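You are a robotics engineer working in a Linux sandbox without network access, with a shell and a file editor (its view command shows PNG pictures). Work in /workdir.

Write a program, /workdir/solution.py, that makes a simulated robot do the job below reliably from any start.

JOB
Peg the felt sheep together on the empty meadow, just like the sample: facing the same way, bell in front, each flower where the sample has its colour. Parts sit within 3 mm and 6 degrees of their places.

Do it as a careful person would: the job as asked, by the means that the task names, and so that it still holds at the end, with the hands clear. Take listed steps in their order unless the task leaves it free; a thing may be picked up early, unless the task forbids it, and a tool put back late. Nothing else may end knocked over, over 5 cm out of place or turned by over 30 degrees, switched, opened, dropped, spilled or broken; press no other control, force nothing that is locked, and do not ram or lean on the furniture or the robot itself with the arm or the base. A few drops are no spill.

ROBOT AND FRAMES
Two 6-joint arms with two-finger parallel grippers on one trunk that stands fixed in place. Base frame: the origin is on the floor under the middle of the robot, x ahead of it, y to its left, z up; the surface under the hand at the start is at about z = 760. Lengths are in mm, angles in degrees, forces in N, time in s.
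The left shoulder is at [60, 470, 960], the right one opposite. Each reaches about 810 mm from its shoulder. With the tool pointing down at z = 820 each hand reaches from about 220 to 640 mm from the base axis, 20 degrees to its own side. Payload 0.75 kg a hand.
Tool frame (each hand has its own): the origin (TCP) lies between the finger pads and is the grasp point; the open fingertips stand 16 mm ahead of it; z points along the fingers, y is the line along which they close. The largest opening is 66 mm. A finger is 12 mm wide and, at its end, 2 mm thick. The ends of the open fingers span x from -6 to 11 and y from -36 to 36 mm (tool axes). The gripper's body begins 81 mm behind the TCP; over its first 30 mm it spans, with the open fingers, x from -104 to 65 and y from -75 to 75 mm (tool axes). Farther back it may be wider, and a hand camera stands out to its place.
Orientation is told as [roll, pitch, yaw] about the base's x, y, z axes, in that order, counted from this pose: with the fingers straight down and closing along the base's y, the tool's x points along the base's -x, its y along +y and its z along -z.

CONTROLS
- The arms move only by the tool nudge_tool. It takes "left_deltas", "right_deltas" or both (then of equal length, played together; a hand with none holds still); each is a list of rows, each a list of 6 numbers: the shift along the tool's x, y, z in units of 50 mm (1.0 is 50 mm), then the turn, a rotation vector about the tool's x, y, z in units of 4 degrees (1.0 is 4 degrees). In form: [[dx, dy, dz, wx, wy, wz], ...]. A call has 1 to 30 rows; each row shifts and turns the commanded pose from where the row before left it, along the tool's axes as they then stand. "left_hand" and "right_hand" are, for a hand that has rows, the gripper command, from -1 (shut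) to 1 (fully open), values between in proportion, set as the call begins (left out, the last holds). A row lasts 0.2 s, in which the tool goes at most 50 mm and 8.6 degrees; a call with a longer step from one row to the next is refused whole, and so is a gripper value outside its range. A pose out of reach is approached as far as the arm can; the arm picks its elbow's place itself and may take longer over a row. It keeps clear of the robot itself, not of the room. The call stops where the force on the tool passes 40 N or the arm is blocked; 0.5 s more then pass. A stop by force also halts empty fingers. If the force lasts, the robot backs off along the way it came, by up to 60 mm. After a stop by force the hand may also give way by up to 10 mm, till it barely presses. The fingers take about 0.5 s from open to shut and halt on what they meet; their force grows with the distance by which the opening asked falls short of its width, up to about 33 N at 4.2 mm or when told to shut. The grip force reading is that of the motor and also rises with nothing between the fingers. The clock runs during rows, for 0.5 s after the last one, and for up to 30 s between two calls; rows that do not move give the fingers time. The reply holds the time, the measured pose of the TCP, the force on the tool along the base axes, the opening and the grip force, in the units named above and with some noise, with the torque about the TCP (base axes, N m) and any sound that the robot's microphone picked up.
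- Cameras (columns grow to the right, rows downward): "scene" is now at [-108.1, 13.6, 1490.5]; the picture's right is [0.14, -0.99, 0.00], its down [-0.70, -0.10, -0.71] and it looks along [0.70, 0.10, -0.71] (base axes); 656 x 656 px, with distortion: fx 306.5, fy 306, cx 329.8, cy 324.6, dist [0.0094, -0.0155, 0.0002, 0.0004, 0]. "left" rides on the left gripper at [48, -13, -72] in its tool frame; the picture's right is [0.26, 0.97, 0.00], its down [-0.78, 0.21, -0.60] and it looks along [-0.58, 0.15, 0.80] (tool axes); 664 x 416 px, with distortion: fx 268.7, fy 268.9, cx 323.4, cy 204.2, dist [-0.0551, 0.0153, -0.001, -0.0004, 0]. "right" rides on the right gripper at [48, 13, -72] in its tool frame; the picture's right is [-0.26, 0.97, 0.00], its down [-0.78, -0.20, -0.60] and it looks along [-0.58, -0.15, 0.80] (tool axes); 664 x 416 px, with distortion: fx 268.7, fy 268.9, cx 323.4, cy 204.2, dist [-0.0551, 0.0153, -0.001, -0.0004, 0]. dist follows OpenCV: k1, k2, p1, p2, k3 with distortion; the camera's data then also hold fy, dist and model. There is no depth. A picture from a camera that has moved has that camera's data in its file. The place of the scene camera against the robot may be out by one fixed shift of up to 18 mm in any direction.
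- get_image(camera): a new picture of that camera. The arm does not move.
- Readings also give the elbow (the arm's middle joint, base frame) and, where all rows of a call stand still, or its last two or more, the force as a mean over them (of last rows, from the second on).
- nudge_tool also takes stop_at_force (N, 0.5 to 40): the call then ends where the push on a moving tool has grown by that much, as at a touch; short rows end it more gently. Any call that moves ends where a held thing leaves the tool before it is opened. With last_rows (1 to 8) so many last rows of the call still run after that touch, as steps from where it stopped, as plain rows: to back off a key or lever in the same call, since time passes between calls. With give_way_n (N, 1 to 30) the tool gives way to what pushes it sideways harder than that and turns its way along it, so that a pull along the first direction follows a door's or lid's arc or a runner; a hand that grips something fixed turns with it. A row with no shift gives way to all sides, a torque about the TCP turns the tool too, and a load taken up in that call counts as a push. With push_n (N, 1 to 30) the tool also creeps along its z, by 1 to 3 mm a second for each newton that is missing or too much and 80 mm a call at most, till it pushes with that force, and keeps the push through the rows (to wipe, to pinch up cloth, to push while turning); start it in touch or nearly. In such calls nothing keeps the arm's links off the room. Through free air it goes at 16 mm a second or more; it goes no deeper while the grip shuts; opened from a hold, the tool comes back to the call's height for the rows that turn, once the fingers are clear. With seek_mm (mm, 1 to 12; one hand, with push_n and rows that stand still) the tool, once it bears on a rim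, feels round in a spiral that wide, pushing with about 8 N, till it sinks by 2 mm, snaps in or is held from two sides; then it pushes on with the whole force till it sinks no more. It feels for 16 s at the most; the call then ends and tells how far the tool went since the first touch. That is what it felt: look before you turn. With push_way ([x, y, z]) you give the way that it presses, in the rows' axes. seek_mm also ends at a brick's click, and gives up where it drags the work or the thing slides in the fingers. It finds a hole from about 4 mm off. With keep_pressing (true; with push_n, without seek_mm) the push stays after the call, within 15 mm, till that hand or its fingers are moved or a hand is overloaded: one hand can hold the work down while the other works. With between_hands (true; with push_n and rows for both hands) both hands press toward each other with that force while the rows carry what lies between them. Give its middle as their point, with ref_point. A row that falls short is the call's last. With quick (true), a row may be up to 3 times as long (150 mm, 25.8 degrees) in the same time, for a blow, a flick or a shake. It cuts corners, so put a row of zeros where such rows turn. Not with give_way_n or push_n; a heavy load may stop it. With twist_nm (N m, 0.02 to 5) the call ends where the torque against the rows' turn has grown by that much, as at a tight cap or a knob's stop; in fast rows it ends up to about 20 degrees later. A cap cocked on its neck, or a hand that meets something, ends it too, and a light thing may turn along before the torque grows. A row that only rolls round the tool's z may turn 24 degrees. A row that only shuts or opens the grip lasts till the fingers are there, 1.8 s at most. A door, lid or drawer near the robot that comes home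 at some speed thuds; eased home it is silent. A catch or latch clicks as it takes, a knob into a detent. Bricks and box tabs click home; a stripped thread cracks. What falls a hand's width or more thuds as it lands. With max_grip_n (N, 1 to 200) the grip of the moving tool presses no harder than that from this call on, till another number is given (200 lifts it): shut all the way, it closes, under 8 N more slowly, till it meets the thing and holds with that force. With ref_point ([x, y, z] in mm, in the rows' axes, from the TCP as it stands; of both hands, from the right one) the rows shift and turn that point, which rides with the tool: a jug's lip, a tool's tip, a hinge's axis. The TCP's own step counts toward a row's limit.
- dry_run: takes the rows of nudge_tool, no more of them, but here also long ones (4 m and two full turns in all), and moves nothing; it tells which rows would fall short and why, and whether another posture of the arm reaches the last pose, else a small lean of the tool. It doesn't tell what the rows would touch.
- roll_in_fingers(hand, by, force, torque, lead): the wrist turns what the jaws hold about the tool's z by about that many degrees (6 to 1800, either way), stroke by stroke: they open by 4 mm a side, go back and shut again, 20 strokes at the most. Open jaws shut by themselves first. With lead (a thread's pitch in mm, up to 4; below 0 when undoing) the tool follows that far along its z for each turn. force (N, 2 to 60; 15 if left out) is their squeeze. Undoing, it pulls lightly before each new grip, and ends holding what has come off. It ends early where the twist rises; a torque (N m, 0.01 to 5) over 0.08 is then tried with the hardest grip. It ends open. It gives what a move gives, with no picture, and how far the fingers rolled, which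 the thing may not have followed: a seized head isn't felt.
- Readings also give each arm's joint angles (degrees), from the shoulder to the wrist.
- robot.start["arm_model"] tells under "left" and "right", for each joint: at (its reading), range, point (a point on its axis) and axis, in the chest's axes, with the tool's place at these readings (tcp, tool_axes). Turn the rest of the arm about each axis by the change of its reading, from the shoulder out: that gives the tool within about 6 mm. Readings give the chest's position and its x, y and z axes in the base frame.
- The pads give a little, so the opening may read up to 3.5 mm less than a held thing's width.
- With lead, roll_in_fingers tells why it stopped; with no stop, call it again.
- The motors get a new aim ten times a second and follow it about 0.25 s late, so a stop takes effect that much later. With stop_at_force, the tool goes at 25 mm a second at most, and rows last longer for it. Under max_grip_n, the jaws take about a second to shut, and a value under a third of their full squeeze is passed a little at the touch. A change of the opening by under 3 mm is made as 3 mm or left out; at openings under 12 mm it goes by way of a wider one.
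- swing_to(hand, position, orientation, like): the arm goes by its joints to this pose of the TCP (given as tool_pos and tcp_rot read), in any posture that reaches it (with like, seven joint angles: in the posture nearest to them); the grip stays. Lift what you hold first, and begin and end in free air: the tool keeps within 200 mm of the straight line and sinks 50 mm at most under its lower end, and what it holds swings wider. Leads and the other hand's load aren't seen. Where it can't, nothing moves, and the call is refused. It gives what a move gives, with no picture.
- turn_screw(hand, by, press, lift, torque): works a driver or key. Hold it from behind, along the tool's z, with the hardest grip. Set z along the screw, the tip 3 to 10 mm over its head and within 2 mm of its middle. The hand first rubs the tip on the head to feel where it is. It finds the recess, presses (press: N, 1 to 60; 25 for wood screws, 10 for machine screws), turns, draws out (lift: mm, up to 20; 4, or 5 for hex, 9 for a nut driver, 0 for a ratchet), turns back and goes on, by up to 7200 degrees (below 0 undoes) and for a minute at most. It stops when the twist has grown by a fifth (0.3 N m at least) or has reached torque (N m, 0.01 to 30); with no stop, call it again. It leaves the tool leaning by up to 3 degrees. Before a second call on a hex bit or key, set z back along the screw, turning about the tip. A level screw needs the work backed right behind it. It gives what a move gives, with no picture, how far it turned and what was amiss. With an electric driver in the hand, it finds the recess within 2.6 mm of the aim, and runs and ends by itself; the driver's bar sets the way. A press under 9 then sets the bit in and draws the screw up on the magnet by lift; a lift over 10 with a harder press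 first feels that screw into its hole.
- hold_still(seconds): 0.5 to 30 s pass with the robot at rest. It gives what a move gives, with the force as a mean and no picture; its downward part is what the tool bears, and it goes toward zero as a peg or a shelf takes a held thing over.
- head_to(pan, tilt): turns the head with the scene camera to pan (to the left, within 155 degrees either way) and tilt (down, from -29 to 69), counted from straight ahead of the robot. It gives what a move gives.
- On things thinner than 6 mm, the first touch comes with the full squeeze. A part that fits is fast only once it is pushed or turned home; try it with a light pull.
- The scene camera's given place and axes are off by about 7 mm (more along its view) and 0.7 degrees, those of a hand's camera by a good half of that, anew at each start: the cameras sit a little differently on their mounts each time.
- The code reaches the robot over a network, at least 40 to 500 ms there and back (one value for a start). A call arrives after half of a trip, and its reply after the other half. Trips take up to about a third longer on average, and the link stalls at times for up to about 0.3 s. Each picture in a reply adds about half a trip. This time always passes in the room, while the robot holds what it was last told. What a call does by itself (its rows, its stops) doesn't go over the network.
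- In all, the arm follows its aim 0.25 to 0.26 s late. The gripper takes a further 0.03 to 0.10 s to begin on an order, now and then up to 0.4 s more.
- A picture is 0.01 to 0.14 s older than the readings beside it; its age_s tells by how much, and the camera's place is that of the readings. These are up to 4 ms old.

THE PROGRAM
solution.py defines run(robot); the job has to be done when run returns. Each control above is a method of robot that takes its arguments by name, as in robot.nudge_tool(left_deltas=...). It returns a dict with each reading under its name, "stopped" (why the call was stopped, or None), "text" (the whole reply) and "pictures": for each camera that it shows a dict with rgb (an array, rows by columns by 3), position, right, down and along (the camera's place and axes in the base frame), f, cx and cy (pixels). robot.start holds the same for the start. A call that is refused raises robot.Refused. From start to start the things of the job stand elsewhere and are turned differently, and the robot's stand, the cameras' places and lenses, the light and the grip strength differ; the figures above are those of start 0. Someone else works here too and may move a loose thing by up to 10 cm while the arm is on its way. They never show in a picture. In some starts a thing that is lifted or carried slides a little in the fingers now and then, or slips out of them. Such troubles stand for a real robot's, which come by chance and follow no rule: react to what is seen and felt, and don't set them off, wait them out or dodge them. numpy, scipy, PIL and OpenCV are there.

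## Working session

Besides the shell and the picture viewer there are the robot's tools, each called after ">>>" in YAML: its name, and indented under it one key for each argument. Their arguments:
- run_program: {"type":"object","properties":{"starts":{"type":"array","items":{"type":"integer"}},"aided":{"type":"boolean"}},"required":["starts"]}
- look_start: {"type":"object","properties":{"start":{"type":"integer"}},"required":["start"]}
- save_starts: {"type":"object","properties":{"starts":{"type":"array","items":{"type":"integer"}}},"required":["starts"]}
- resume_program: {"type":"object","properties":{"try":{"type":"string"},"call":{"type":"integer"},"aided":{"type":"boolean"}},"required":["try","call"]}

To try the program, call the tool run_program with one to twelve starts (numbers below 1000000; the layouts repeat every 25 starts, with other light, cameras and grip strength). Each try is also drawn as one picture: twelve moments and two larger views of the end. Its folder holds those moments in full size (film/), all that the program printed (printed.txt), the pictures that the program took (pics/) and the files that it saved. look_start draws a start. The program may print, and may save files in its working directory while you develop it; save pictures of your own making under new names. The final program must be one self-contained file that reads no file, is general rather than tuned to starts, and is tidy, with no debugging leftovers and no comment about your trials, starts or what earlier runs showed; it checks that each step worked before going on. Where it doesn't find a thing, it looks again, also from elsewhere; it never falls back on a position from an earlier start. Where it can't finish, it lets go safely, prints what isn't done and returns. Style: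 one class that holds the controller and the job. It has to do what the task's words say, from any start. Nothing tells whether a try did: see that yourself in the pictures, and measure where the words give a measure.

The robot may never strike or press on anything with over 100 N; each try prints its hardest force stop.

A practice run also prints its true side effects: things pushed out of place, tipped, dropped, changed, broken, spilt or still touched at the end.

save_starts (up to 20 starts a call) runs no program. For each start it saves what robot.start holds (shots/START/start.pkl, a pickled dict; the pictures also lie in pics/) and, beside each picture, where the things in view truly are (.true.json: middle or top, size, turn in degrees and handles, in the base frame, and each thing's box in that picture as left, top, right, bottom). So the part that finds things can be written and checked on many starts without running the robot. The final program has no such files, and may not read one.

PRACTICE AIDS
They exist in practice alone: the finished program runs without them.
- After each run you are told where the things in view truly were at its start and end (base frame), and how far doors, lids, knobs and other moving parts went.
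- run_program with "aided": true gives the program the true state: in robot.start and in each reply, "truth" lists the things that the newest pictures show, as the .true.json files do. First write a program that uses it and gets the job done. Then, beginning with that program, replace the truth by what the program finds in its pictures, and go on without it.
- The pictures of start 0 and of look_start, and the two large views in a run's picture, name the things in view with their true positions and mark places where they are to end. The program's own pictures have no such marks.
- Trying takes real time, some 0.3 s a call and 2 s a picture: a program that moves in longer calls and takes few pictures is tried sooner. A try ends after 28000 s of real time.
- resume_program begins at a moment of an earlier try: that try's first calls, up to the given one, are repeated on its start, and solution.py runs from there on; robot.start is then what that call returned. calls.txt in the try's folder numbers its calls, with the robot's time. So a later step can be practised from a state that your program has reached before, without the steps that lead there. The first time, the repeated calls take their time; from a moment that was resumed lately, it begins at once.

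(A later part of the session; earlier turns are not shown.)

```bash
cd /workdir && cat dev/n1.py; for s in 2 5 21; do echo "=== $s"; cat runs/023_start$s/notes.txt | cut -c1-200 | tail -60; tail -5 runs/023_start$s/printed.txt; done
```

```text
import sys,re,glob
for f in sorted(glob.glob(f'/workdir/runs/{sys.argv[1]}*/notes.txt')):
    out=[];rub=0
    for l in open(f):
        if 'SEAT' in l: m=re.match(r'\[t(\d+) c(\d+)\] SEAT (\w+)',l);out.append(f'\n  c{m[2]} {m[3]}' if out and ('!' in out[-1] or 'STOCK' in out[-1]) else f'| c{m[2]} {m[3]}')
        elif ' pick ' in l: m=re.search(r'pick (\w+) (\w+) lean (\S+) w \S+ cost (\S+) (rest)?',l);out.append(f'{m[2][0].upper()}{m[3]}'+(f'~{m[1]}' if m[5] else ''))
        elif 'RUB' in l: out.append('r')
        elif 'DONE' in l: out.append(re.sub(r'\s+',' ',l[l.index('['):l.index(']')+1]))
        elif 'TROUBLE' in l: out.append('!'+l[8:].strip()[:70])
        elif 'moved' in l: out.append('MOVED')
        elif 'STOCK' in l: out.append(l[l.index('STOCK'):].strip().replace("'",''))
        elif 'END' in l or 'QUIT' in l or 'Error' in l or 'finished' in l or 'not done' in l: out.append(l.strip()[:150])
    print(f.split('/')[-2],' '.join(out).replace('r r','rr').replace('r r','rr'))
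=== 2
[t100 c33] STOCK ............... [('ear', 0.47)] missing []
[t100 c33] SEAT yellow 0 try 1
[t100 c33]  pick yellow right lean 45/45 w 22.0 cost 2.2  [345.  -9. 760.]
  spot r 0.49 m 0.69 n 78 [ 6.7 -3.9  2.  -3.3  0.4 -2. ]
  spot r 0.46 m 0.61 n 103 [-0.3 -0.9  1.1 -0.2  0.2  0.4]
   edge [ 0.2  1.3 -0.3] dz -2.0 F [1.0, 2.7, -0.5]
[t141 c42]   grip 18.3 6.8 F [0.1, 0.9, 1.1] q [ 74.  52.  67. -49.  71. 114.]
  hold [ 0.4 -0.2  0.4  1.7 -6.8 -1.2] 15.5
  onward 2.3 False
[t165 c51]   meas w 0.84 m 0.50 n 139 seat [-0.5 -0.5 -0.2 -0.2 -0.1  0.2] hand [-0.4 -1.   0.5 -0.3 -1.1  4.4] rel [  -1.4   -3.2    5.1   -2.9   -2.9 -122.9]
[t169 c54]   meas w 0.83 m 0.53 n 136 seat [-0.8 -0.5  0.9 -0.1 -0.6 -0.1] hand [-0.5 -0.4  0.6  0.4 -0.6  1.5] rel [  -3.    -0.5    4.6   -1.1   -0.7 -120.9]
   edge [-0.8 -0.2 -1.6] dz 0.0 F [0.7, 0.2, 0.1]
   RUB yellow (2.5, 4.0) calls 1 [-0.3  0.3 -3.7] F [-2.0, -2.5, 0.0] sag [-0.1 -2.   0.1 -0.1 -0.7  0.2]
[t175 c59]   meas w 0.85 m 0.58 n 116 seat [ 0.2  0.6 -0.3  0.5  0.7  0.2] hand [-0.3 -0.1  0.7  0.9 -1.3  0.8] rel [  -1.    -0.1   -3.7   -1.     0.9 -122.2]
   edge [ 3.6  2.7 10.4] dz -9.0 F [-0.5, -1.3, 1.6]
   lower -15 [ 3.6  2.7 -4.6] False
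[t188 c66]   meas w 0.84 m 0.55 n 134 seat [-0.1 -1.1  0.5 -0.5 -0.3 -0.3] hand [-0.8  0.   1.1  1.   3.5  0.7] rel [  -0.2    0.6    4.7    3.5   -2.4 -120.9]
   edge [-2.5 -2.2 -7.1] dz 0.0 F [-0.7, -0.3, -0.6]
   RUB yellow (2.5, 4.0) calls 1 [-1.3  1.3 -3.7] F [-0.8, 0.6, 0.5] sag [-0.1 -2.1  0.5 -0.2 -0.8  0.2]
[t194 c71]   meas w 0.86 m 0.62 n 120 seat [ 0.4  1.2 -0.9  0.6  0.4  0.6] hand [-1.  -0.1  1.3  0.2  0.7  0.6] rel [   0.    -1.4   -3.1    4.6   -3.1 -121.9]
   edge [3.8 2.2 7.4] dz -9.6 F [4.4, 4.0, 2.1]
   lower -15 [ 3.8  2.3 -7.6] True
TROUBLE the yellow part is not seen where it should be
the yellow part is not seen where it should be; looking again
[t206 c78] LETGO {'left': (66.0, False), 'right': (66.0, False)}
[t274 c99] STOCK ............... [] missing []
[t274 c99] SEAT yellow 0 try 2
TROUBLE no yellow part is in reach
no yellow part is in reach; looking again
[t274 c99] LETGO {'left': (66.0, False), 'right': (66.0, False)}
[t348 c121] STOCK ............... [('leg', 0.49)] missing []
[t348 c121] SEAT yellow 0 try 3
TROUBLE no yellow part is in reach
no yellow part is in reach; looking again
[t348 c121] LETGO {'left': (66.0, False), 'right': (66.0, False)}
[t422 c143] STOCK ............... [('leg', 0.48)] missing []
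[t422 c143] SEAT yellow 0 try 4
TROUBLE no yellow part is in reach
no yellow part is in reach; looking again
[t422 c143] LETGO {'left': (66.0, False), 'right': (66.0, False)}
[t495 c165] STOCK ............... [] missing []
[t495 c165] SEAT yellow 0 try 5
TROUBLE no yellow part is in reach
no yellow part is in reach; looking again
[t495 c165] LETGO {'left': (66.0, False), 'right': (66.0, False)}
[t568 c187] STOCK ............... [('leg', 0.49)] missing []
[t568 c187] SEAT yellow 0 try 6
TROUBLE no yellow part is in reach
no yellow part is in reach; looking again
[t568 c187] LETGO {'left': (66.0, False), 'right': (66.0, False)}
[t642 c209] STOCK ............... [] missing []
[t642 c209] SEAT yellow 0 try 7
TROUBLE no yellow part is in reach
no yellow part is in reach; looking again
[t642 c209] LETGO {'left': (66.0, False), 'right': (66.0, False)}
[t715 c231] STOCK ............... [('leg', 0.44), ('leg', 0.46)] missing []
QUIT
END 715.0 613.6469902992249
=== 5
[t91 c33] STOCK ............... [('leg', 0.49), ('leg', 0.44), ('leg', 0.45), ('ear', 0.49)] missing []
[t91 c33] SEAT yellow 0 try 1
[t91 c33]  pick yellow right lean 10/9 w 22.0 cost 0.1  [ 255. -157.  760.]
  spot r 0.74 m 1.00 n 57 [ 0.2  2.1  2.2  0.1  0.6 -0.2]
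  spot r 0.82 m 1.00 n 75 [0.7 0.  2.9 0.  0.3 0. ]
   edge [-0.5  0.6  0.4] dz -2.0 F [0.0, -0.1, -0.5]
[t130 c41]   grip 18.3 3.8 F [0.2, 0.2, -0.2] q [  63.   16.  122.  -11.   32. -142.]
  hold [-0.6  1.   1.1 -1.6  2.1 -1. ] 15.6
  onward 0.2 False
[t155 c51]   meas w 0.81 m 0.95 n 80 seat [ 0.7  0.1  0.6 -0.5 -0.4 -0.5] hand [-0.8 -0.1  1.3 -1.  -2.4 -0.9] rel [  2.3  -3.1   5.3  -3.3   0.7 121.3]
[t157 c54]   meas w 0.83 m 0.96 n 79 seat [ 0.1 -0.2 -0.1 -0.   0.   0. ] hand [ 0.  -0.1  0.2 -1.6 -0.2 -0.6] rel [  2.1  -0.7   4.   -1.4  -1.7 120.3]
   edge [-0.3  0.8 -1. ] dz 0.0 F [0.8, 0.3, -0.9]
   RUB yellow (2.5, 4.0) calls 4 [-1.7 -0.5 -1.6] F [0.5, 0.7, 2.0] sag [-0.1 -1.4 -0.5  0.1  0.1  0.1]
[t168 c62]   meas w 0.84 m 0.89 n 83 seat [ 0.1  0.1 -0.6 -0.1 -0.2 -0.1] hand [-0.2 -0.1 -1.4  0.3  6.3 -1.1] rel [ -1.5   1.3   0.5   5.   -4.7 121.5]
[t173 c66]   meas w 0.83 m 0.89 n 81 seat [-0.2  0.1  0.3  0.1  0.   0.1] hand [ 0.1  0.1 -0.1  1.6  0.4 -1. ] rel [ -0.9   1.3   2.9   1.3   1.2 121.1]
   edge [-0.5 -1.3 -0.5] dz 0.0 F [-1.6, -1.6, -0.5]
   RUB yellow (2.5, 4.0) calls 4 [ 0.1 -0.  -1.4] F [0.6, 0.3, -0.6] sag [-0.1 -1.6 -0.3  0.1 -0.   0.1]
[t184 c74]   meas w 0.84 m 0.92 n 77 seat [ 0.2  0.3 -0.1  0.  -0.1 -0.1] hand [ 0.4  0.1 -1.7  0.6  3.3 -1.8] rel [ -0.9   1.8   0.5   4.   -0.5 123. ]
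[t194 c79]   meas w 0.83 m 0.95 n 94 seat [ 0.  -0.1  0.8  0.2  0.5  0. ] hand [-0.6 -0.4  0.8  2.7  0.  -0.5] rel [ -3.2   0.6   2.5   5.8   1.5 124. ]
[t197 c82]   meas w 0.82 m 0.98 n 88 seat [-0.5 -0.8  0.1 -0.1  0.1 -0.1] hand [ 0.3  0.4 -0.8 -1.9 -4.2 -1. ] rel [  3.8  -0.1   5.2  -5.6   0.3 120.6]
   edge [ 0.6  1.6 -2. ] dz 0.0 F [2.6, 5.0, 1.8]
   RUB yellow (2.0, 6.0) calls 2 [-0.6 -1.4 -3.1] F [0.9, 1.0, 4.6] sag [-0.  -1.7 -0.1  0.2  0.1  0.1]
[t204 c88]   meas w 0.86 m 0.95 n 90 seat [-0.1  0.1 -0.3 -0.1  0.1  0. ] hand [-0.4  0.1 -2.1  1.9 -0.1 -2.2] rel [  1.1  -1.4  -0.8  -4.7   2.5 123. ]
[t221 c93]   meas w 0.88 m 0.95 n 88 seat [ 0.1  0.4  0.2  0.3 -0.6  0.1] hand [ 0.6  0.3 -0.9  2.9  7.6  0.1] rel [ -2.9   1.8   4.3   4.5   1.8 123.1]
[t224 c96]   meas w 0.91 m 0.90 n 85 seat [ 0.4  0.6 -0.3  0.1 -0.1 -0.1] hand [-0.4 -0.1  0.8  0.5 -0.1 -0.5] rel [  0.1  -0.3   5.4   0.1   0.7 120.7]
   edge [-0.8 -1.  -7.2] dz 0.0 F [2.9, 4.3, -1.1]
   RUB yellow (3.5, 4.5) calls 1 [ 0.5  1.2 -3.3] F [-1.5, -2.7, -0.2] sag [-0.  -2.  -0.3  0.1 -0.2  0.2]
[t229 c101]   meas w 0.89 m 0.97 n 75 seat [ 0.7  0.4  0.2 -0.2 -0.2 -0.5] hand [ 0.4  0.1 -0.4  1.7 -2.3 -0.6] rel [ -1.   -1.8  -3.   -1.    3.9 122. ]
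   edge [1.4 1.6 0.8] dz -9.6 F [-0.8, -1.2, -0.4]
   lower -15 [  1.7   1.5 -14.2] True
TROUBLE the right arm cannot reach
the right arm cannot reach; looking again
[t234 c103] LETGO {'left': (66.0, False), 'right': (27.6, False)}
TROUBLE the right arm cannot reach
the right arm cannot reach; looking again
[t235 c104] LETGO {'left': (66.0, False), 'right': (33.6, False)}
TROUBLE the right arm cannot reach
the right arm cannot reach; looking again
[t236 c105] LETGO {'left': (66.0, False), 'right': (39.6, False)}
TROUBLE the right arm cannot reach
the right arm cannot reach; looking again
TROUBLE the arms cannot go on
the arms cannot go on
[t237 c106] LETGO {'left': (66.0, False), 'right': (45.6, False)}
TROUBLE the right arm cannot reach
the right arm cannot reach
not done: yellow, pink, orange, blue, leg, leg, leg, leg, body, tuft, collar, head, ear, ear, tuft
END 261.9 334.82702898979187
=== 21
[t153 c51] STOCK ............... [('leg', 0.47), ('leg', 0.42)] missing []
```

```bash
cd /workdir && python3 dev/n1.py 023 | grep -v "^  c[0-9]* yellow !no yellow" ; ls runs/023_start21; cat runs/023_start21/printed.txt; tail -3 runs/023_start21/calls.txt | cut -c1-300
```

```text
023_start11 STOCK ............... [(leg, 0.47), (leg, 0.44), (tuft, 0.49)] missing [] 
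  c32 leg L50/50 r [0.7 0.7] | c67 leg L45/44 r [0.5 0.6] | c105 orange R45/45 r [0.4 1.1] | c142 blue R45/45 rr [1.2 2.5] | c195 leg L40/40 r [0.5 0.3] | c230 leg L40/40 r [0.3 2.3] | c268 pink L35/35 r [1.2 1.8] | c304 yellow L25/25 r [1.3 0.8] | c339 body R0/2~body | c360 body L45/47 r [1.6 1.8] | c396 tuft R50/48 r [0.9 0.3] | c432 collar R10/10~collar | c455 collar L35/36 !the collar part is not where it should be STOCK ##########..... [(tuft, 0.47)] missing [] 
  c482 collar R0/0~collar | c502 collar L35/36 r [1.4 2.6] | c538 head R0/0~head | c557 head L40/41 r [2.4 3.4] | c591 ear L60/40 !the ear part has nowhere to go !the ear part has nowhere to go !the left arm cannot reach STOCK ###########.... [(tuft, 0.49)] missing [] QUIT END 1500.8 1709.6473908424377
023_start12 STOCK ............... [(leg, 0.44), (leg, 0.47), (ear, 0.44)] missing [] 
  c34 yellow R30/30 rr [0.8 1.3] | c75 pink R25/25 r [0.9 1.4] | c106 blue R15/15 r [0.8 2.9] | c140 leg R25/24 r [0.8 0.7] | c175 leg R25/25 r [0.8 2.5] | c210 orange R5/5 r [0.6 1. ] | c242 leg R20/20 r [0.5 0.8] | c278 leg R25/24 r [0.5 0.4] | c312 body R20/18 r [0.7 1.9] | c345 tuft R15/15 r [1.5 0.6] !the tuft part does not sit well STOCK ##########..... [(ear, 0.47)] missing [] 
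  c404 collar L45/46~collar | c424 collar R30/30 r [1.3 3. ] | c462 head R25/24 r [1.8 2.6] | c498 ear R20/20 !the ear part slipped out of the fingers STOCK ############... [(ear, 0.47)] missing [] 
  c541 ear L36/48~ear !the ear part is not where it should be STOCK ############... [(ear, 0.46)] missing [] 
  c566 ear L40/49~ear !the fingers missed the ear part STOCK ############... [(ear, 0.49), (ear, 0.49)] missing [] 
  c604 ear L70/42~ear !the ear part is not where it should be STOCK ############... [(ear, 0.48)] missing [] 
  c629 ear L70/43~ear !the ear part has nowhere to go !the ear part has nowhere to go !the left arm cannot reach !the left arm cannot reach !the ear part slipped out of the fingers STOCK ############... [] missing [] 
  c672 ear !no ear part is in reach STOCK ############... [(ear, 0.48)] missing [] QUIT END 1723.1 1918.303435087204
023_start14 STOCK ............... [(leg, 0.47), (leg, 0.47), (tuft, 0.45), (body, 0.4)] missing [tuft] 
  c102 orange R15/13 r [0.4 0.5] | c134 blue R20/20 rr [0.7 1.7] | c182 pink L20/21 r [0.2 1.8] | c218 yellow L30/30 r [0.2 1.3] | c251 leg L5/4 r [1.8 2.6] | c289 leg L0/0 r [0.5 1.6] | c323 leg L0/1 r [0.4 2.2] | c358 leg L5/5 r [0.8 2.1] | c396 body !no body part is in reach STOCK ########....... [(head, 0.46), (ear, 0.46), (body, 0.39), (tuft, 0.37), (tuft, 0.48)] missing [] 
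  c486 body L130/33~body !the body part is not where it should be STOCK ########....... [(tuft, 0.43), (tuft, 0.45)] missing [] 
  c577 body R35/34 r [1. 2.2] | c609 tuft R25/21 r [2.5 0.4] | c642 collar R35/34 r [1. 2.3] | c679 head R0/1~head | c698 head L0/0 rrrrrrrr !the head part does not go in STOCK ###########.... [(tuft, 0.44)] missing [] 
  c865 head L0/0 rrr [3.1 3.1] | c922 ear L30/12 r [2.4 7.6] | c954 ear R45/17~ear | c975 ear L0/32 r [2. 6.3] | c1009 tuft R45/45 r [0.5 0.7] STOCK ############### [] missing [] the sheep is finished END 2842.3 2679.1326982975006
023_start18 STOCK ............... [(leg, 0.43), (leg, 0.48), (leg, 0.34), (ear, 0.46), (leg, 0.34)] missing [] 
  c50 orange L20/21 r [0.4 1.7] | c84 blue R25/25 r [1. 0.6] | c121 yellow L20/21 rr [1.2 3.2] | c173 pink L15/16 r [1.3 1.6] | c209 leg L25/24 r [0.7 0.6] | c246 leg L20/19 rrr [0.5 0.1] | c299 leg L20/19 r [0.4 0.4] | c335 leg L15/14 r [0.4 0.9] | c369 body R35/34 r [0.5 0.9] | c404 tuft R25/24 r [1.2 0.8] | c437 collar R10/10~collar | c458 collar L30/31 r [1.4 1.2] | c496 head L25/25 r [0.7 1.3] | c529 ear L40/14 r [3.9 5.3] !the ear part does not sit well STOCK #############.. [(ear, 0.43)] missing [] 
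  c588 ear L110/15~ear !the fingers missed the ear part STOCK #############.. [] missing [] 
  c628 ear !no ear part is in reach STOCK #############.. [] missing [] 
  c650 ear !no ear part is in reach STOCK #############.. [] missing [] 
  c672 ear !no ear part is in reach STOCK #############.. [] missing [] 
  c694 ear !no ear part is in reach STOCK #############.. [] missing [] 
  c716 ear !no ear part is in reach STOCK #############.. [] missing [] QUIT END 1834.3 2130.8685598373413
023_start2 STOCK ............... [(ear, 0.47)] missing [] 
  c33 yellow R45/45 rr !the yellow part is not seen where it should be STOCK ............... [] missing [] 
023_start20 STOCK ............... [(leg, 0.47), (tuft, 0.46)] missing [] 
  c33 orange R35/34 r [0.8 0.8] | c65 blue R25/25 r [0.3 0.3] | c99 leg R30/29 r [0.8 1.1] | c133 leg R25/25 rr [1.2 1.7] | c180 pink R15/15 r [0.2 1.4] | c215 yellow R10/9 r [0.2 1.4] | c252 leg R30/31 r [0.7 1.7] | c286 leg R35/34 r [1.8 2.7] | c320 body R25/26 r [0.5 1.8] | c351 tuft R30/30 r [1.3 0.3] | c385 collar R10/9 r [0.7 1.5] | c418 head R20/21 !the head part is not where it should be STOCK ###########.... [] missing [] 
  c443 head R15/16 rr [2.7 1.6] | c488 ear R19/50 r !the ear part is not seen where it should be STOCK ############... [] missing [] 
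  c544 ear L65/36~ear | c566 ear R40/17 !the fingers missed the ear part STOCK ############... [(ear, 0.37)] missing [] 
  c639 ear !no ear part is in reach STOCK ############... [(ear, 0.39)] missing [] 
  c696 ear !no ear part is in reach STOCK ############... [(ear, 0.38)] missing [] 
  c753 ear !no ear part is in reach STOCK ############... [(ear, 0.4)] missing [] QUIT END 2062.9 2082.753803253174
023_start21 STOCK ............... [(leg, 0.47), (leg, 0.42)] missing []
023_start22 STOCK ............... [(leg, 0.46), (leg, 0.49), (leg, 0.5), (ear, 0.45), (tuft, 0.46)] missing [] 
  c33 leg R45/45 r [0.9 1. ] | c66 orange R30/31 r [0.5 2.9] | c100 blue R30/30 r [0.5 2.6] | c133 pink R30/31 rrrr !the right arm cannot reach !the right arm cannot reach STOCK ###............ [(body, 0.48), (leg, 0.46), (tuft, 0.48), (tuft, 0.45)] missing [] 
  c233 pink R50/29 r [0.7 0.2] | c267 leg R40/39 r [1.2 0.6] | c304 yellow L25/25 r [0.6 2.8] | c339 leg L35/34 r [2.6 5.2] | c373 leg L40/39 r [0.5 0.3] | c406 body R5/6~body | c427 body L45/44 r [1.5 1.8] | c462 tuft R40/38 r [1.8 0.3] | c498 collar R45/45 rr [1.1 1.8] | c546 head R10/9~head | c568 head L35/35 r [1.8 2. ] | c603 ear R50/21 rr [2.2 5.2] | c649 ear L39/50 rrrr !the ear part is not seen where it should be STOCK #############.. [(tuft, 0.45)] missing [] 
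  c745 ear R50/25~earr [1.3 3.4] | c779 ear L20/17~earr [1.4 3.3] | c813 ear R40/41 r [1.6 8.8] | c847 tuft R45/43 r [0.5 0.5] STOCK ############### [] missing [] the sheep is finished END 2217.6 2302.9420187473297
023_start4 STOCK ............... [(leg, 0.47), (leg, 0.5), (leg, 0.49)] missing [] 
  c32 yellow L40/40 r [0.1 1.6] | c66 pink L30/30 rr !the pink part sits badly in the fingers rrr [2.1 3.1] STOCK #.............. [] missing [] 
  c188 pink L30/27 r [1.2 2.7] | c220 leg R35/35 r [1.3 0.6] | c256 leg R35/35 r [0.8 2.4] | c290 blue R25/25 r [1.2 2.4] | c323 leg R40/40 r [1. 0.2] | c357 leg L40/40 r [0.6 0.4] | c395 orange R20/21 r [0.9 2.6] | c431 body R25/25 r [0.1 0.9] | c462 tuft L45/44 r [1.3 1.8] | c499 collar R35/35 r [1. 0.7] | c537 head R40/39 r [1.6 2.1] | c572 ear L45/23 rr [2.7 9.4] | c616 ear L0/30~earr [0.9 2.2] | c649 ear L50/52 r [3.5 2.4] !the ear part does not sit well STOCK ##############. [] missing [] 
  c708 tuft L35/35 r [0.6 0.4] STOCK ############### [] missing [] the sheep is finished END 1628.2 1779.1998744010925
023_start5 STOCK ............... [(leg, 0.49), (leg, 0.44), (leg, 0.45), (ear, 0.49)] missing [] 
  c33 yellow R10/9 rrrr !the right arm cannot reach !the right arm cannot reach !the right arm cannot reach !the right arm cannot reach !the arms cannot go on !the right arm cannot reach not done: yellow, pink, orange, blue, leg, leg, leg, leg, body, tuft, collar, head, ear, ear, tuft END 261.9 334.82702898979187
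023_start6 STOCK ............... [(leg, 0.47), (leg, 0.43), (leg, 0.38), (ear, 0.45)] missing [] 
  c32 yellow L50/50 r [0.8 1.4] | c64 leg R40/40 r [0.3 0.6] | c98 leg R40/40 rrrr [2.5 1.6] | c176 pink L35/35 r [1.1 2.6] | c212 blue L35/35 rr [1.1 1.9] | c259 leg R40/42 rr [0.6 2.4] | c305 leg R40/40 rrrrr [0.7 1.2] | c398 orange R30/30 rr [0.9 1.7] | c442 body R30/30 r [3. 3.2] | c476 tuft L50/50 r [1.8 1.4] | c510 collar R10/9~collar | c531 collar R45/44 r [1.1 1.5] | c567 head R45/44 rrr [1.5 4.3] | c629 ear L55/30 r !the ear part is not seen where it should be !the ear part is not where it was put STOCK ############... [(tuft, 0.48)] missing [] 
  c689 ear L60/33 r [2.7 8.3] | c723 ear L50/22~ear | c744 ear L40/33~earr [1.2 3.2] | c777 ear L0/3~earr [1.5 2.2] | c811 ear L0/1~earr [1.2 3.2] | c847 ear L0/3~earr [1.5 0.7] QUIT END 1977.8 2211.0446298122406
023_start9 STOCK ............... [(leg, 0.5), (tuft, 0.47)] missing [] 
  c31 yellow L50/50 r [0.6 1.4] | c66 leg R45/46 r [0.9 1.4] | c109 leg L45/44 r [0.8 0.8] | c144 pink L40/40 rrr !the pink part sits badly in the fingers rrr !the pink part is not seen where it should be STOCK ###............ [(tuft, 0.48)] missing [pink] 
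  c343 pink !no pink part is in reach STOCK ###............ [(tuft, 0.48)] missing [pink] 
  c434 pink !no pink part is in reach STOCK ###............ [(tuft, 0.49)] missing [pink] 
  c527 pink !no pink part is in reach STOCK ###............ [(ear, 0.49), (tuft, 0.49)] missing [pink] 
  c618 pink !no pink part is in reach STOCK ###............ [(tuft, 0.48)] missing [pink] 
  c709 pink !no pink part is in reach STOCK ###............ [(tuft, 0.49)] missing [pink] 
  c800 pink !no pink part is in reach STOCK ###............ [(tuft, 0.48)] missing [pink] QUIT END 2616.0 2120.5367982387543
calls.txt
extra.pkl
film
film.png
log.pkl
notes.txt
pics
printed.txt
solution.py
states.pkl
49 146.7 s get_image
50 153.4 s nudge_tool
51 153.4 s get_image
```

```bash
cd /workdir && cat dev/rep.py dev/tr2.py dev/v1.py dev/logger.py; free -m; cat dev/dry.py
```

```text
exec(open('/workdir/dev/lib.py').read())
class Replay:
    Refused=RuntimeError
    def __init__(s,run,call):
        s.L=load(run);s.k=call;P=iter(shots(run));s.P={k:next(P) for k,(t,r) in enumerate(s.L) if t.startswith('pic')}
    def nudge_tool(s,**k):
        t,r=s.L[s.k]
        if t!='nudge_tool': raise EOFError(f'desync at {s.k}')
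        s.k+=1;return r
    def get_image(s,camera):
        while s.k not in s.P: s.k+=1
        t,h,p,r=s.P[s.k];s.k+=1
        if h!=camera: raise EOFError(f'desync pic at {s.k}')
        return {'pictures':{h:p}}
def state(run,call):
    b=loads(dict(pickle.load(open(f'/workdir/runs/{run}/states.pkl','rb')))[call]);b.robot=Replay(run,call);return b
exec(open('dev/lib.py').read())
L=load(sys.argv[1]);last={};a=int(sys.argv[3]) if len(sys.argv)>3 else 0;b=int(sys.argv[4]) if len(sys.argv)>4 else 9999;seen=set()
for k,(t,r) in enumerate(L):
    for x in r.get('truth') or []:
        if any(w in x['name'] for w in sys.argv[2].split(',')):
            key=(x['name'],tuple(x['centre']),x['yaw'],x['tilt'])
            if key not in seen and a<=k+1<=b: print(k+1,x['name'].split()[-1],x['centre'],'yaw',x['yaw'],'tilt',x['tilt'],x.get('foot_top_z'))
            seen.add(key)
exec(open('dev/lib.py').read())
S=snaps(sys.argv[1],lambda t,i:eval(sys.argv[2]))
a=int(sys.argv[3]) if len(sys.argv)>3 else 0;b=int(sys.argv[4]) if len(sys.argv)>4 else 999
print(len(S),[(s.tag,s.views[0].index) for s in S[a:b]])
snapsheet(S[a:b],'v_a.png',cols=6,mm=int(sys.argv[5]) if len(sys.argv)>5 else 80,px=250,raw=len(sys.argv)>6)


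import pickle
np.set_printoptions(precision=2,suppress=True,linewidth=180)
def plain(t): return dict(pose=t.pose.copy(),floor=t.floor,shape=t.shape,kind=getattr(t,'kind',''))
def snap(R,tag,views,things,others,point): R.extra.append((tag,[dict(pose=v.pose.copy(),fingers=[plain(f) for f in v.fingers],index=v.index) for v in views],[plain(t) for t in things],[plain(t) for t in others],np.array(point)))
class Logged:
    def __init__(s,robot): s.r=robot; s.start=robot.start; s.Refused=robot.Refused; s.log=[]; s.tag=''; s.last=robot.start; s.extra=[]; s.states=[]; s.truth=robot.start.get('truth')
    def __getattr__(s,name):
        def call(**kw):
            r=getattr(s.r,name)(**kw)
            if r.get('truth'): s.truth=r['truth']
            if name=='get_image': s.log.append(('pic '+s.tag,dict(r,pictures={h:{k:v for k,v in p.items() if k!='rgb'} for h,p in r['pictures'].items()})))
            else:
                s.last=r; s.log.append((name,dict(r,args=kw)))
                if r.get('stopped'): print('   STOPPED',len(s.log),r['stopped'])
            return r
        return call
    def save(s): pickle.dump(s.log,open('log.pkl','wb')); pickle.dump(s.extra,open('extra.pkl','wb')); pickle.dump(s.states,open('states.pkl','wb'))
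CAL5={'left':([-0.52,0,0.31,2.16,0.58,0.39],[-10.99,0.04,4.29,0.34,0.32,-0.08],[48.5,-13,-72.2,-31.2,-24,72.4]),
      'right':([-1.81,-0.08,0.4,3.2,2.85,0.94],[-3.38,5.59,-8.75,-0.09,-0.24,0.1],[48.5,12.8,-72.8,-25.7,-33.4,100.8])}
def cal5(b):
    for h,(q,m,n) in CAL5.items(): b.arms[h].offsets=np.array(q); b.arms[h].mount=shift(*m[:3])@twist(n)@twist([0,0,0]+m[3:])
import io
class Pick(pickle.Pickler):
    def persistent_id(s,o): return o.__name__ if o is Thing or o is SheepBuilder else None
class Unpick(pickle.Unpickler):
    def persistent_load(s,name): return globals()[name]
def dumps(o): f=io.BytesIO();Pick(f).dump(o);return f.getvalue()
def loads(s): return Unpick(io.BytesIO(s)).load()
               total        used        free      shared  buff/cache   available
Mem:            3984         348        3520          13         347        3635
Swap:              0           0           0
import sys,pickle,json,os,numpy as np
DD=f'/tmp/dry/{int(sys.argv[1]):02d}_{sys.argv[2]}';os.makedirs(DD,exist_ok=True);os.chdir(DD)
exec(compile(open('/workdir/solution.py').read(),'/workdir/solution.py','exec'))
def kind_of(n): return n.split()[0] if 'flower' in n else 'meadow' if 'meadow' in n else n.split()[-1]
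class Dry:
    Refused=RuntimeError
    def __init__(s,n):
        s.start=pickle.load(open(f'/workdir/shots/{n}/start.pkl','rb')); s.start['truth']=json.load(open(f'/workdir/shots/{n}/pics/000_scene.true.json'))['things']
        s.r=dict(s.start,stopped=None,text=''); s.p={h:read_pose(s.start,h) for h in HANDS}; s.n=0;s.k=0;s.rows=0;s.width=20
        s.arm={h:arm_geometry(s.start,h) for h in HANDS};s.q={h:inverse(s.arm[h],s.p[h]) for h in HANDS}
    def nudge_tool(s,**kw):
        s.n+=1;s.r['t']+=.5
        for h in HANDS:
            for row in kw.get(h+'_deltas',[]):
                d=np.array(row)*[50,50,50,4,4,4]; assert norm(d[:3])<=50 and norm(d[3:])<=8.6; s.p[h]=s.p[h]@twist(d);s.rows+=1;s.r['t']+=.2
                c=inverse(s.arm[h],s.p[h])-JOINT_SAG;assert np.isfinite(c).all();s.q[h]=np.clip(s.q[h],c-JOINT_FRICTION,c+JOINT_FRICTION)
            P=forward(s.arm[h],s.q[h])[2];s.r[h+'_joint angles']=np.insert(s.q[h],2,0)
            if h+'_hand' in kw: s.r[h+'_gripper_width']=33*(1+kw[h+'_hand']) or s.width
            s.r[h+'_tool_pos']=P[:3,3]; s.r[h+'_tcp_rot']=Rotation.from_matrix((P@turn('y',180))[:3,:3]).as_euler('xyz',degrees=True)
        return dict(s.r)
    def head_to(s,**k): return dict(s.r)
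    def get_image(s,camera): s.k+=1; p=dict(s.start['pictures'][camera]);p['rgb']=p['rgb']*0+128; return {'pictures':{camera:p}}
d=Dry(int(sys.argv[1]))
def begin(b):
    for h in HANDS: b.park(h)
    for t in d.start['truth']:
        kind=kind_of(t['name']);P=shift(t['centre'][0],t['centre'][1],760 if kind=='ear' else t['foot_top_z'][0])@turn('z',t['yaw'])
        if kind=='ear': P=P@turn('z',-6.6)@shift(0,-15.5,0.6)@turn('x',-28.4)@turn('y',-12.6)
        if kind=='meadow': b.ground.part=place(MEADOW,P);continue
        th=place(SHAPES[kind],P,floor=776 if kind in RACKED else -np.inf);th.kind=kind;th.upset=False;b.loose.append(th)
    b.find_rack();b.stages=sheep_seats(b.ground,COLOURS,int(sys.argv[2]));b.seats=sum(b.stages,[]);b.table=[t.pose[:2,3] for t in b.things]
SheepBuilder.begin=begin;SheepBuilder.take_stock=lambda b,v:None
LIKELY=-1
_fit=fit
def fit(views,things,others=(),searches=(2,),rig=None):
    _fit(views,things,others,searches[-1:],rig)
    for t in things: t.match=1
def rp(b,views,kind,poses,*a,**k): t=place(SHAPES[kind],b.lastrest.pose);t.kind=kind;t.rating=1;t.upset=t.pose[2,2]<.7;return t
SheepBuilder.recognise_part=rp
hook('put_down',before=lambda b,h,r:setattr(b,'lastrest',r.rest))
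hook('pick',before=lambda b,w:setattr(d,'width',w.width))
def search(view,thing,poses,reach,scene=()): return [Record(pose=p,score=0) for p in poses]
def rate(*a): return .5
Logged.save=lambda s:None
keep=snap=lambda *a:None
SheepBuilder.overview=lambda *a:[]
run(d); _print('calls',d.n,'rows',d.rows,'pics',d.k)
```

```bash
cd /workdir && sed -n '/c144/,/c343/p' runs/023_start9/notes.txt | cut -c1-210
```

```text
[t354 c144]   meas w 0.87 m 0.97 n 96 seat [ 0.7 -0.5 -0.1  0.2  0.1 -0.5] rel [-0.7 -0.3  0.1  0.8 -0.3 89.7]
  DONE leg [0.8 0.8] m 0.97
[t354 c144] SEAT pink 3 try 1
[t354 c144]  pick pink left lean 40/40 w 22.0 cost 1.5  [411.  54. 765.]
  spot r 0.76 m 1.00 n 58 [-0.6 -2.8  1.9 -0.5 -0.4  0.3]
  spot r 0.86 m 0.99 n 78 [ 0.4 -0.2  2.1 -0.1 -0.1  0.1]
   edge [-0.8  0.7 -1. ] dz -2.0 F [-0.3, 0.7, -0.4]
[t378 c153]   grip 17.1 5.8 F [0.2, 0.7, -0.1] q [ 61.  36.  98. -65.  31. -86.]
  hold [-2.1 -0.6 -0.1  0.7 -3.4 -0.2] 16.3
  onward 0.8 False
[t395 c161]   meas w 0.92 m 0.97 n 103 seat [0.9 0.7 2.8 0.7 0.3 0.1] hand [-1.3  0.   2.6  0.   1.6  0.7] rel [  0.9   1.    3.6   1.6  -3.2 179. ]
[t398 c164]   meas w 0.94 m 0.98 n 104 seat [-0.5 -0.3 -0.4 -0.   0.2 -0.1] hand [-0.2  0.1  0.3  0.9 -0.2  0.7] rel [  -1.4   -0.7    3.9   -1.7   -0.8 -179.8]
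   edge [-0.6 -0.1 -1.7] dz 0.0 F [0.6, 0.9, -0.4]
   RUB pink (2.5, 4.0) calls 3 [-1.3  0.7 -2.8] F [-0.2, 0.5, 1.5] sag [-0.2 -1.2 -1.2  0.1  0.  -0.4]
[t408 c171]   meas w 0.94 m 0.97 n 107 seat [ 0.4 -0.2  0.   0.1 -0.1 -0.1] hand [ 1.1  0.1 -1.3  0.7  7.1  0.5] rel [  -1.9    2.1   -0.9   -7.4    7.5 -179.5]
[t413 c175]   meas w 0.94 m 0.98 n 110 seat [-0.2 -0.3  0.3  0.   0.  -0.1] hand [ 0.2 -0.  -0.4  0.6  0.2  0.6] rel [ -0.4  -1.3   3.6   1.4   0.3 179.9]
   edge [-0.8 -1.1  1.4] dz 0.0 F [0.9, -0.7, -0.1]
   RUB pink (2.5, 4.0) calls 2 [-1.7  0.7 -2.9] F [0.9, 0.2, 0.7] sag [-0.2 -0.9 -1.7  0.   0.2 -0.2]
[t421 c181]   meas w 0.94 m 0.98 n 105 seat [-0.2  0.3 -0.2  0.   0.  -0. ] hand [ 1.  -0.1 -1.2  0.9  5.8  0.8] rel [ -1.6   1.7  -0.9   7.1  -6.1 179.2]
[t426 c185]   meas w 0.95 m 0.99 n 106 seat [ 0.  -0.3 -0.  -0.2  0.  -0. ] hand [-0.   0.   0.1  0.3  1.3  0.4] rel [ -2.2   4.8   6.3   8.8  -7.9 178.8]
[t434 c190]   meas w 0.94 m 1.00 n 108 seat [ 0.1  0.2  0.1 -0.1 -0.  -0.1] hand [-0.1  0.  -0.1  0.8  1.1  0. ] rel [  -1.5    2.9    5.9   -1.6    2.2 -179.4]
   edge [ 1.3 -1.1  3.7] dz 0.0 F [0.7, -1.2, -0.3]
   RUB pink (2.0, 6.0) calls 1 [ 2.3 -1.2 -1.3] F [1.6, -1.9, 0.1] sag [-0.2 -1.  -1.8 -0.1  0.3 -0.3]
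[t440 c195]   meas w 0.93 m 0.96 n 102 seat [-0.2  0.4  1.6  0.1  0.1 -0. ] hand [ 0.5 -0.  -0.6  0.9 -2.5 -0.2] rel [  -0.4    1.2   -2.    -0.1   -2.4 -178.5]
[t452 c200]   meas w 0.89 m 0.95 n 111 seat [ 0.2 -0.5 -1.2  0.  -0.1 -0.1] hand [ 0.4 -0.1 -0.5  2.2  5.3  0.6] rel [  -3.5    3.9    9.3   -6.9    3.1 -177.5]
TROUBLE the pink part sits badly in the fingers
the pink part sits badly in the fingers; looking again
[t452 c200] LETGO {'left': (16.3, True), 'right': (65.9, False)}
  hold [-0.2  0.1  0.1  1.4 -0.5  1.2] 16.3
  detours 96 best 5.1 in 4s
[t493 c211]   meas w 0.74 m 0.89 n 113 seat [-1.4 -3.1  2.  -0.5 -0.4 -1. ] hand [-0.4 -0.1 -0.9 -0.2 -6.3 -1.7] rel [-6.   1.8  8.7  2.2  6.5 61.8]
[t496 c214]   meas w 0.74 m 0.92 n 116 seat [ 0.4  0.   0.9  0.6  0.1 -0.2] hand [ 0.4 -0.2 -0.5 -0.2 -0.7 -0.1] rel [-0.6  0.8  4.2 -0.1 -0.  60.2]
   edge [-0.9  0.4 -0.5] dz 0.0 F [-0.5, 1.0, -0.3]
   RUB pink (2.5, 4.0) calls 3 [ 0.4 -0.4 -2.6] F [1.8, -1.0, 3.0] sag [-0.1 -1.1 -0.9 -0.  -0.   0.2]
[t506 c221]   meas w 0.76 m 0.89 n 111 seat [-0.2 -0.1 -0.4 -0.1 -0.   0. ] hand [ 1.  -0.4 -1.3  1.7  1.1 -0. ] rel [ 1.   1.8 -0.5  0.2 -1.2 61.2]
[t511 c225]   meas w 0.75 m 0.88 n 121 seat [-0.6  0.7 -0.2  0.1  0.1 -0. ] hand [ 0.1  0.2 -0.1  0.9  1.4 -1. ] rel [ 0.7 -0.5  2.7 -0.8 -1.2 61. ]
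   edge [ 0.5 -0.5  0.3] dz 0.0 F [0.5, 0.4, -0.1]
   RUB pink (2.5, 4.0) calls 3 [ 0.4 -0.5 -3.6] F [2.9, -1.4, 1.5] sag [-0.1 -1.2 -0.9 -0.  -0.   0.3]
[t520 c232]   meas w 0.75 m 0.96 n 100 seat [ 0.5 -0.7 -0.1 -0.1  0.1  0.1] hand [ 1.3 -0.4 -2.2 -0.5 -2.6  0.9] rel [-2.3  0.4 -0.9  1.2  1.4 59.9]
[t527 c236]   meas w 0.82 m 0.87 n 100 seat [ 0.6 -0.2 -0.5 -1.8 -0.7 -0.1] hand [-0.6  0.6  0.5 -3.6 -7.1 -2. ] rel [-6.3 -1.9  7.5  1.8 11.8 59.2]
[t532 c239]   meas w 0.78 m 0.91 n 108 seat [ 0.4 -0.4  2.1 -0.2  0.3 -0.2] hand [ 0.7 -0.3 -0.7 -1.  -0.5  0. ] rel [ 0.8  1.3  5.   0.3  0.5 59.6]
   edge [-1.5  0.9 -1.3] dz 0.0 F [-1.7, 0.9, -0.1]
   RUB pink (2.0, 6.0) calls 1 [ 2.1 -0.8 -3.5] F [-0.6, 0.8, 2.2] sag [-0.1 -1.2 -0.7  0.  -0.1  0.2]
[t537 c244]   meas w 0.75 m 0.95 n 105 seat [-0.3  0.4 -0.2  0.   0.   0.2] hand [ 0.5 -0.4 -0.9 -2.1 -1.2 -0.6] rel [ 0.1  1.5 -2.3 -1.7  3.1 59.8]
   edge [ 2.9 -0.6  4.4] dz -5.2 F [-1.7, 1.6, 3.6]
   lower -10 [ 2.9 -0.9 -5.6] True
TROUBLE the pink part is not seen where it should be
[t841 c343] STOCK ###............ [('tuft', 0.48)] missing ['pink']
```

```bash
cd /workdir && export OMP_NUM_THREADS=1; dmesg 2>/dev/null | tail -5; python3 dev/tr2.py 023_start2 yellow,meadow 30 100; python3 dev/v1.py 023_start2 "True" 0 12 70
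```

```text
42 flower [348.0, -9.0, 785.0] yaw -135.0 tilt 1 [764.0, 807.0]
43 flower [348.0, -9.0, 800.0] yaw -136.0 tilt 2 [778.0, 822.0]
44 flower [349.0, -7.0, 817.0] yaw -136.0 tilt 1 [795.0, 839.0]
46 flower [606.0, -13.0, 823.0] yaw -77.0 tilt 8 [800.0, 847.0]
47 flower [601.0, -9.0, 807.0] yaw -74.0 tilt 11 [783.0, 831.0]
48 flower [602.0, -8.0, 809.0] yaw -75.0 tilt 10 [785.0, 833.0]
52 flower [603.0, -9.0, 810.0] yaw -71.0 tilt 9 [787.0, 833.0]
55 flower [601.0, -12.0, 806.0] yaw -71.0 tilt 10 [783.0, 829.0]
56 flower [601.0, -11.0, 801.0] yaw -71.0 tilt 9 [778.0, 825.0]
59 flower [601.0, -11.0, 802.0] yaw -71.0 tilt 9 [778.0, 825.0]
60 flower [603.0, -10.0, 801.0] yaw -71.0 tilt 14 [777.0, 825.0]
61 flower [603.0, -9.0, 812.0] yaw -71.0 tilt 14 [788.0, 836.0]
62 flower [602.0, -12.0, 813.0] yaw -69.0 tilt 15 [789.0, 837.0]
63 flower [599.0, -11.0, 813.0] yaw -69.0 tilt 16 [788.0, 837.0]
64 flower [601.0, -13.0, 811.0] yaw -69.0 tilt 16 [787.0, 836.0]
67 flower [598.0, -15.0, 802.0] yaw -69.0 tilt 17 [777.0, 826.0]
68 flower [600.0, -14.0, 801.0] yaw -69.0 tilt 20 [776.0, 826.0]
69 flower [599.0, -12.0, 804.0] yaw -69.0 tilt 20 [779.0, 828.0]
72 base [576.0, -51.0, 770.0] yaw -140.0 tilt 0 [760.0, 780.0]
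72 flower [602.0, -12.0, 800.0] yaw -68.0 tilt 28 [774.0, 825.0]
73 flower [654.0, 63.0, 768.0] yaw 63.0 tilt 75 [749.0, 787.0]
74 flower [654.0, 63.0, 768.0] yaw 67.0 tilt 75 [749.0, 787.0]
8 [('spot yellow', 13), ('spot yellow', 14), ('hold yellow', 15), ('meas yellow', 16), ('meas yellow', 18), ('meas yellow', 20), ('meas yellow', 22), ('meas yellow', 24)]
```

View /workdir/v_a.png

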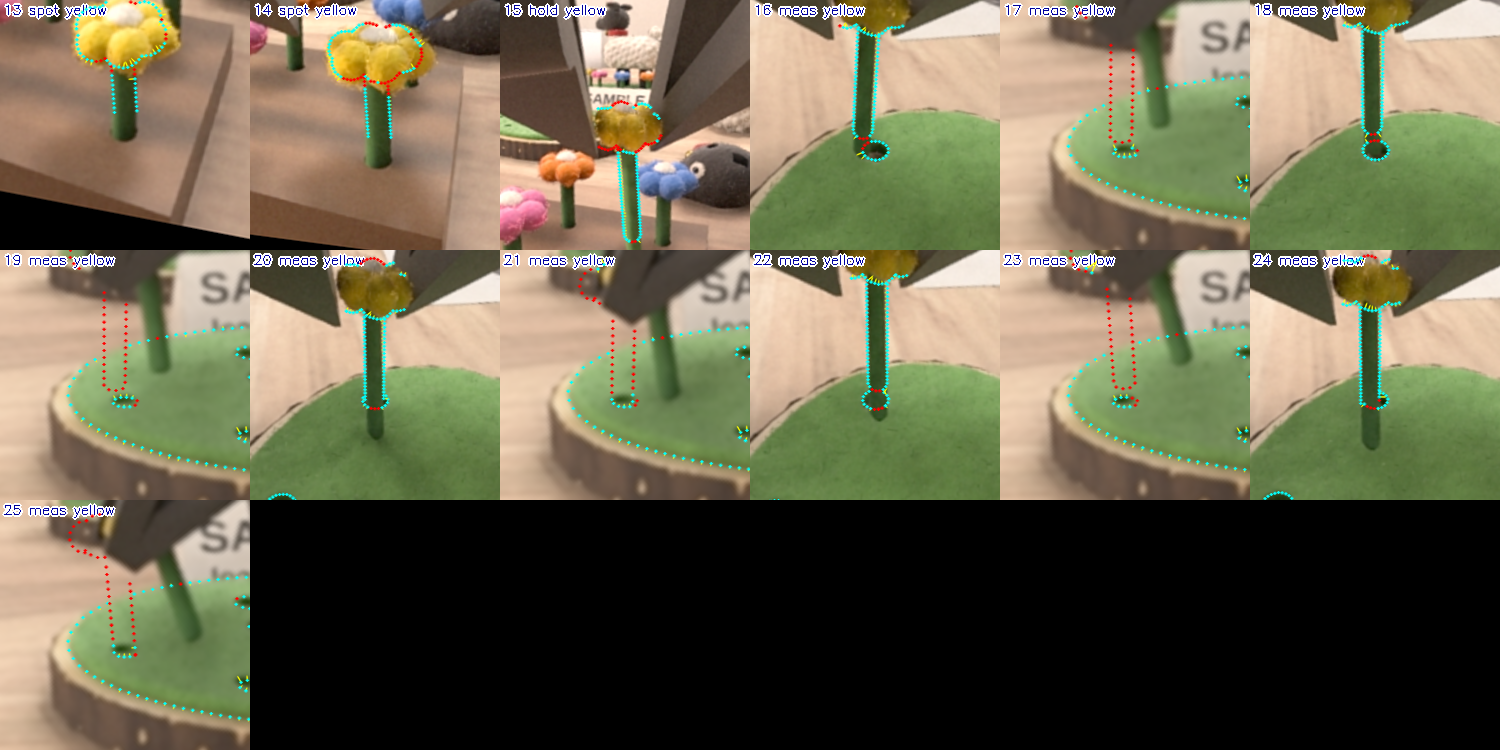

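```bash
cd /workdir && export OMP_NUM_THREADS=1; python3 dev/tr2.py 023_start9 pink 144 260 | awk '{printf "%s | ", $0} NR%2==0 {print ""}'; python3 dev/v1.py 023_start9 "'pink' in t" 2 14 60 raw
```

```text
153 flower [410.0, 54.0, 786.0] yaw -135.0 tilt 1 [764.0, 808.0] | 154 flower [411.0, 53.0, 802.0] yaw -135.0 tilt 2 [780.0, 824.0] | 
155 flower [412.0, 52.0, 821.0] yaw -135.0 tilt 2 [799.0, 843.0] | 157 flower [584.0, 28.0, 816.0] yaw -138.0 tilt 2 [794.0, 838.0] | 
158 flower [585.0, 26.0, 805.0] yaw -139.0 tilt 3 [783.0, 827.0] | 162 flower [586.0, 28.0, 806.0] yaw -138.0 tilt 1 [784.0, 827.0] | 
165 flower [585.0, 26.0, 802.0] yaw -138.0 tilt 2 [780.0, 824.0] | 166 flower [587.0, 25.0, 801.0] yaw -138.0 tilt 1 [780.0, 823.0] | 
167 flower [586.0, 25.0, 801.0] yaw -138.0 tilt 3 [779.0, 823.0] | 168 flower [586.0, 26.0, 801.0] yaw -138.0 tilt 7 [778.0, 824.0] | 
169 flower [586.0, 26.0, 801.0] yaw -138.0 tilt 8 [778.0, 825.0] | 172 flower [587.0, 25.0, 808.0] yaw -138.0 tilt 8 [785.0, 831.0] | 
173 flower [585.0, 27.0, 806.0] yaw -138.0 tilt 4 [783.0, 828.0] | 176 flower [585.0, 25.0, 806.0] yaw -138.0 tilt 4 [783.0, 828.0] | 
177 flower [587.0, 24.0, 801.0] yaw -138.0 tilt 2 [779.0, 824.0] | 178 flower [586.0, 25.0, 801.0] yaw -138.0 tilt 9 [778.0, 824.0] | 
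182 flower [587.0, 23.0, 809.0] yaw -139.0 tilt 9 [785.0, 832.0] | 183 flower [587.0, 24.0, 809.0] yaw -138.0 tilt 9 [786.0, 832.0] | 
186 flower [588.0, 26.0, 812.0] yaw -137.0 tilt 7 [789.0, 835.0] | 187 flower [584.0, 25.0, 802.0] yaw -138.0 tilt 7 [778.0, 825.0] | 
188 flower [588.0, 25.0, 809.0] yaw -137.0 tilt 7 [785.0, 832.0] | 190 flower [588.0, 25.0, 808.0] yaw -137.0 tilt 7 [785.0, 832.0] | 
191 flower [587.0, 25.0, 808.0] yaw -137.0 tilt 7 [785.0, 832.0] | 192 flower [588.0, 24.0, 801.0] yaw -136.0 tilt 8 [778.0, 824.0] | 
193 flower [587.0, 25.0, 803.0] yaw -136.0 tilt 8 [779.0, 826.0] | 194 flower [587.0, 24.0, 801.0] yaw -136.0 tilt 8 [778.0, 825.0] | 
196 flower [587.0, 25.0, 810.0] yaw -136.0 tilt 8 [787.0, 834.0] | 197 flower [587.0, 24.0, 812.0] yaw -136.0 tilt 8 [789.0, 835.0] | 
201 flower [587.0, 25.0, 825.0] yaw -136.0 tilt 7 [802.0, 848.0] | 203 flower [530.0, 50.0, 844.0] yaw -22.0 tilt 45 [818.0, 871.0] | 
204 flower [468.0, 89.0, 844.0] yaw 87.0 tilt 30 [818.0, 870.0] | 205 flower [441.0, 88.0, 822.0] yaw 160.0 tilt 12 [798.0, 845.0] | 
206 flower [441.0, 88.0, 823.0] yaw 160.0 tilt 12 [799.0, 846.0] | 207 flower [438.0, 87.0, 803.0] yaw 160.0 tilt 12 [779.0, 827.0] | 
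208 flower [439.0, 87.0, 803.0] yaw 160.0 tilt 12 [780.0, 827.0] | 209 flower [439.0, 87.0, 804.0] yaw 160.0 tilt 12 [780.0, 827.0] | 
212 flower [437.0, 84.0, 800.0] yaw 157.0 tilt 10 [775.0, 824.0] | 215 flower [436.0, 84.0, 797.0] yaw 157.0 tilt 11 [772.0, 821.0] | 
216 flower [438.0, 82.0, 795.0] yaw 159.0 tilt 9 [771.0, 818.0] | 217 flower [438.0, 83.0, 795.0] yaw 159.0 tilt 8 [771.0, 818.0] | 
218 flower [438.0, 82.0, 795.0] yaw 159.0 tilt 10 [771.0, 819.0] | 219 flower [438.0, 83.0, 795.0] yaw 159.0 tilt 9 [771.0, 819.0] | 
222 flower [439.0, 81.0, 800.0] yaw 159.0 tilt 9 [776.0, 824.0] | 223 flower [436.0, 84.0, 798.0] yaw 158.0 tilt 10 [774.0, 822.0] | 
224 flower [436.0, 83.0, 798.0] yaw 158.0 tilt 10 [774.0, 822.0] | 225 flower [437.0, 83.0, 798.0] yaw 158.0 tilt 10 [774.0, 822.0] | 
227 flower [438.0, 84.0, 794.0] yaw 158.0 tilt 14 [770.0, 819.0] | 228 flower [435.0, 84.0, 795.0] yaw 157.0 tilt 10 [771.0, 819.0] | 
229 flower [435.0, 85.0, 795.0] yaw 153.0 tilt 17 [769.0, 820.0] | 230 flower [435.0, 85.0, 795.0] yaw 153.0 tilt 18 [770.0, 820.0] | 
233 flower [437.0, 84.0, 803.0] yaw 154.0 tilt 17 [777.0, 828.0] | 234 flower [436.0, 84.0, 803.0] yaw 153.0 tilt 17 [778.0, 828.0] | 
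237 flower [438.0, 81.0, 802.0] yaw 153.0 tilt 18 [777.0, 827.0] | 239 flower [438.0, 81.0, 802.0] yaw 152.0 tilt 18 [777.0, 827.0] | 
240 flower [435.0, 82.0, 798.0] yaw 152.0 tilt 18 [773.0, 823.0] | 241 flower [439.0, 81.0, 795.0] yaw 153.0 tilt 21 [769.0, 820.0] | 
245 flower [440.0, 81.0, 793.0] yaw 153.0 tilt 25 [767.0, 819.0] | 246 flower [334.0, 172.0, 10.0] yaw -132.0 tilt 70 [-11.0, 31.0] | 
247 flower [333.0, 174.0, 8.0] yaw -134.0 tilt 75 [-11.0, 27.0] | 21 [('hold pink', 48), ('meas pink', 49), ('meas pink', 51), ('meas pink', 53), ('meas pink', 55), ('meas pink', 57), ('meas pink', 59), ('meas pink', 61), ('meas pink', 63), ('meas pink', 65), ('hold pink', 67), ('meas pink', 68)]
```

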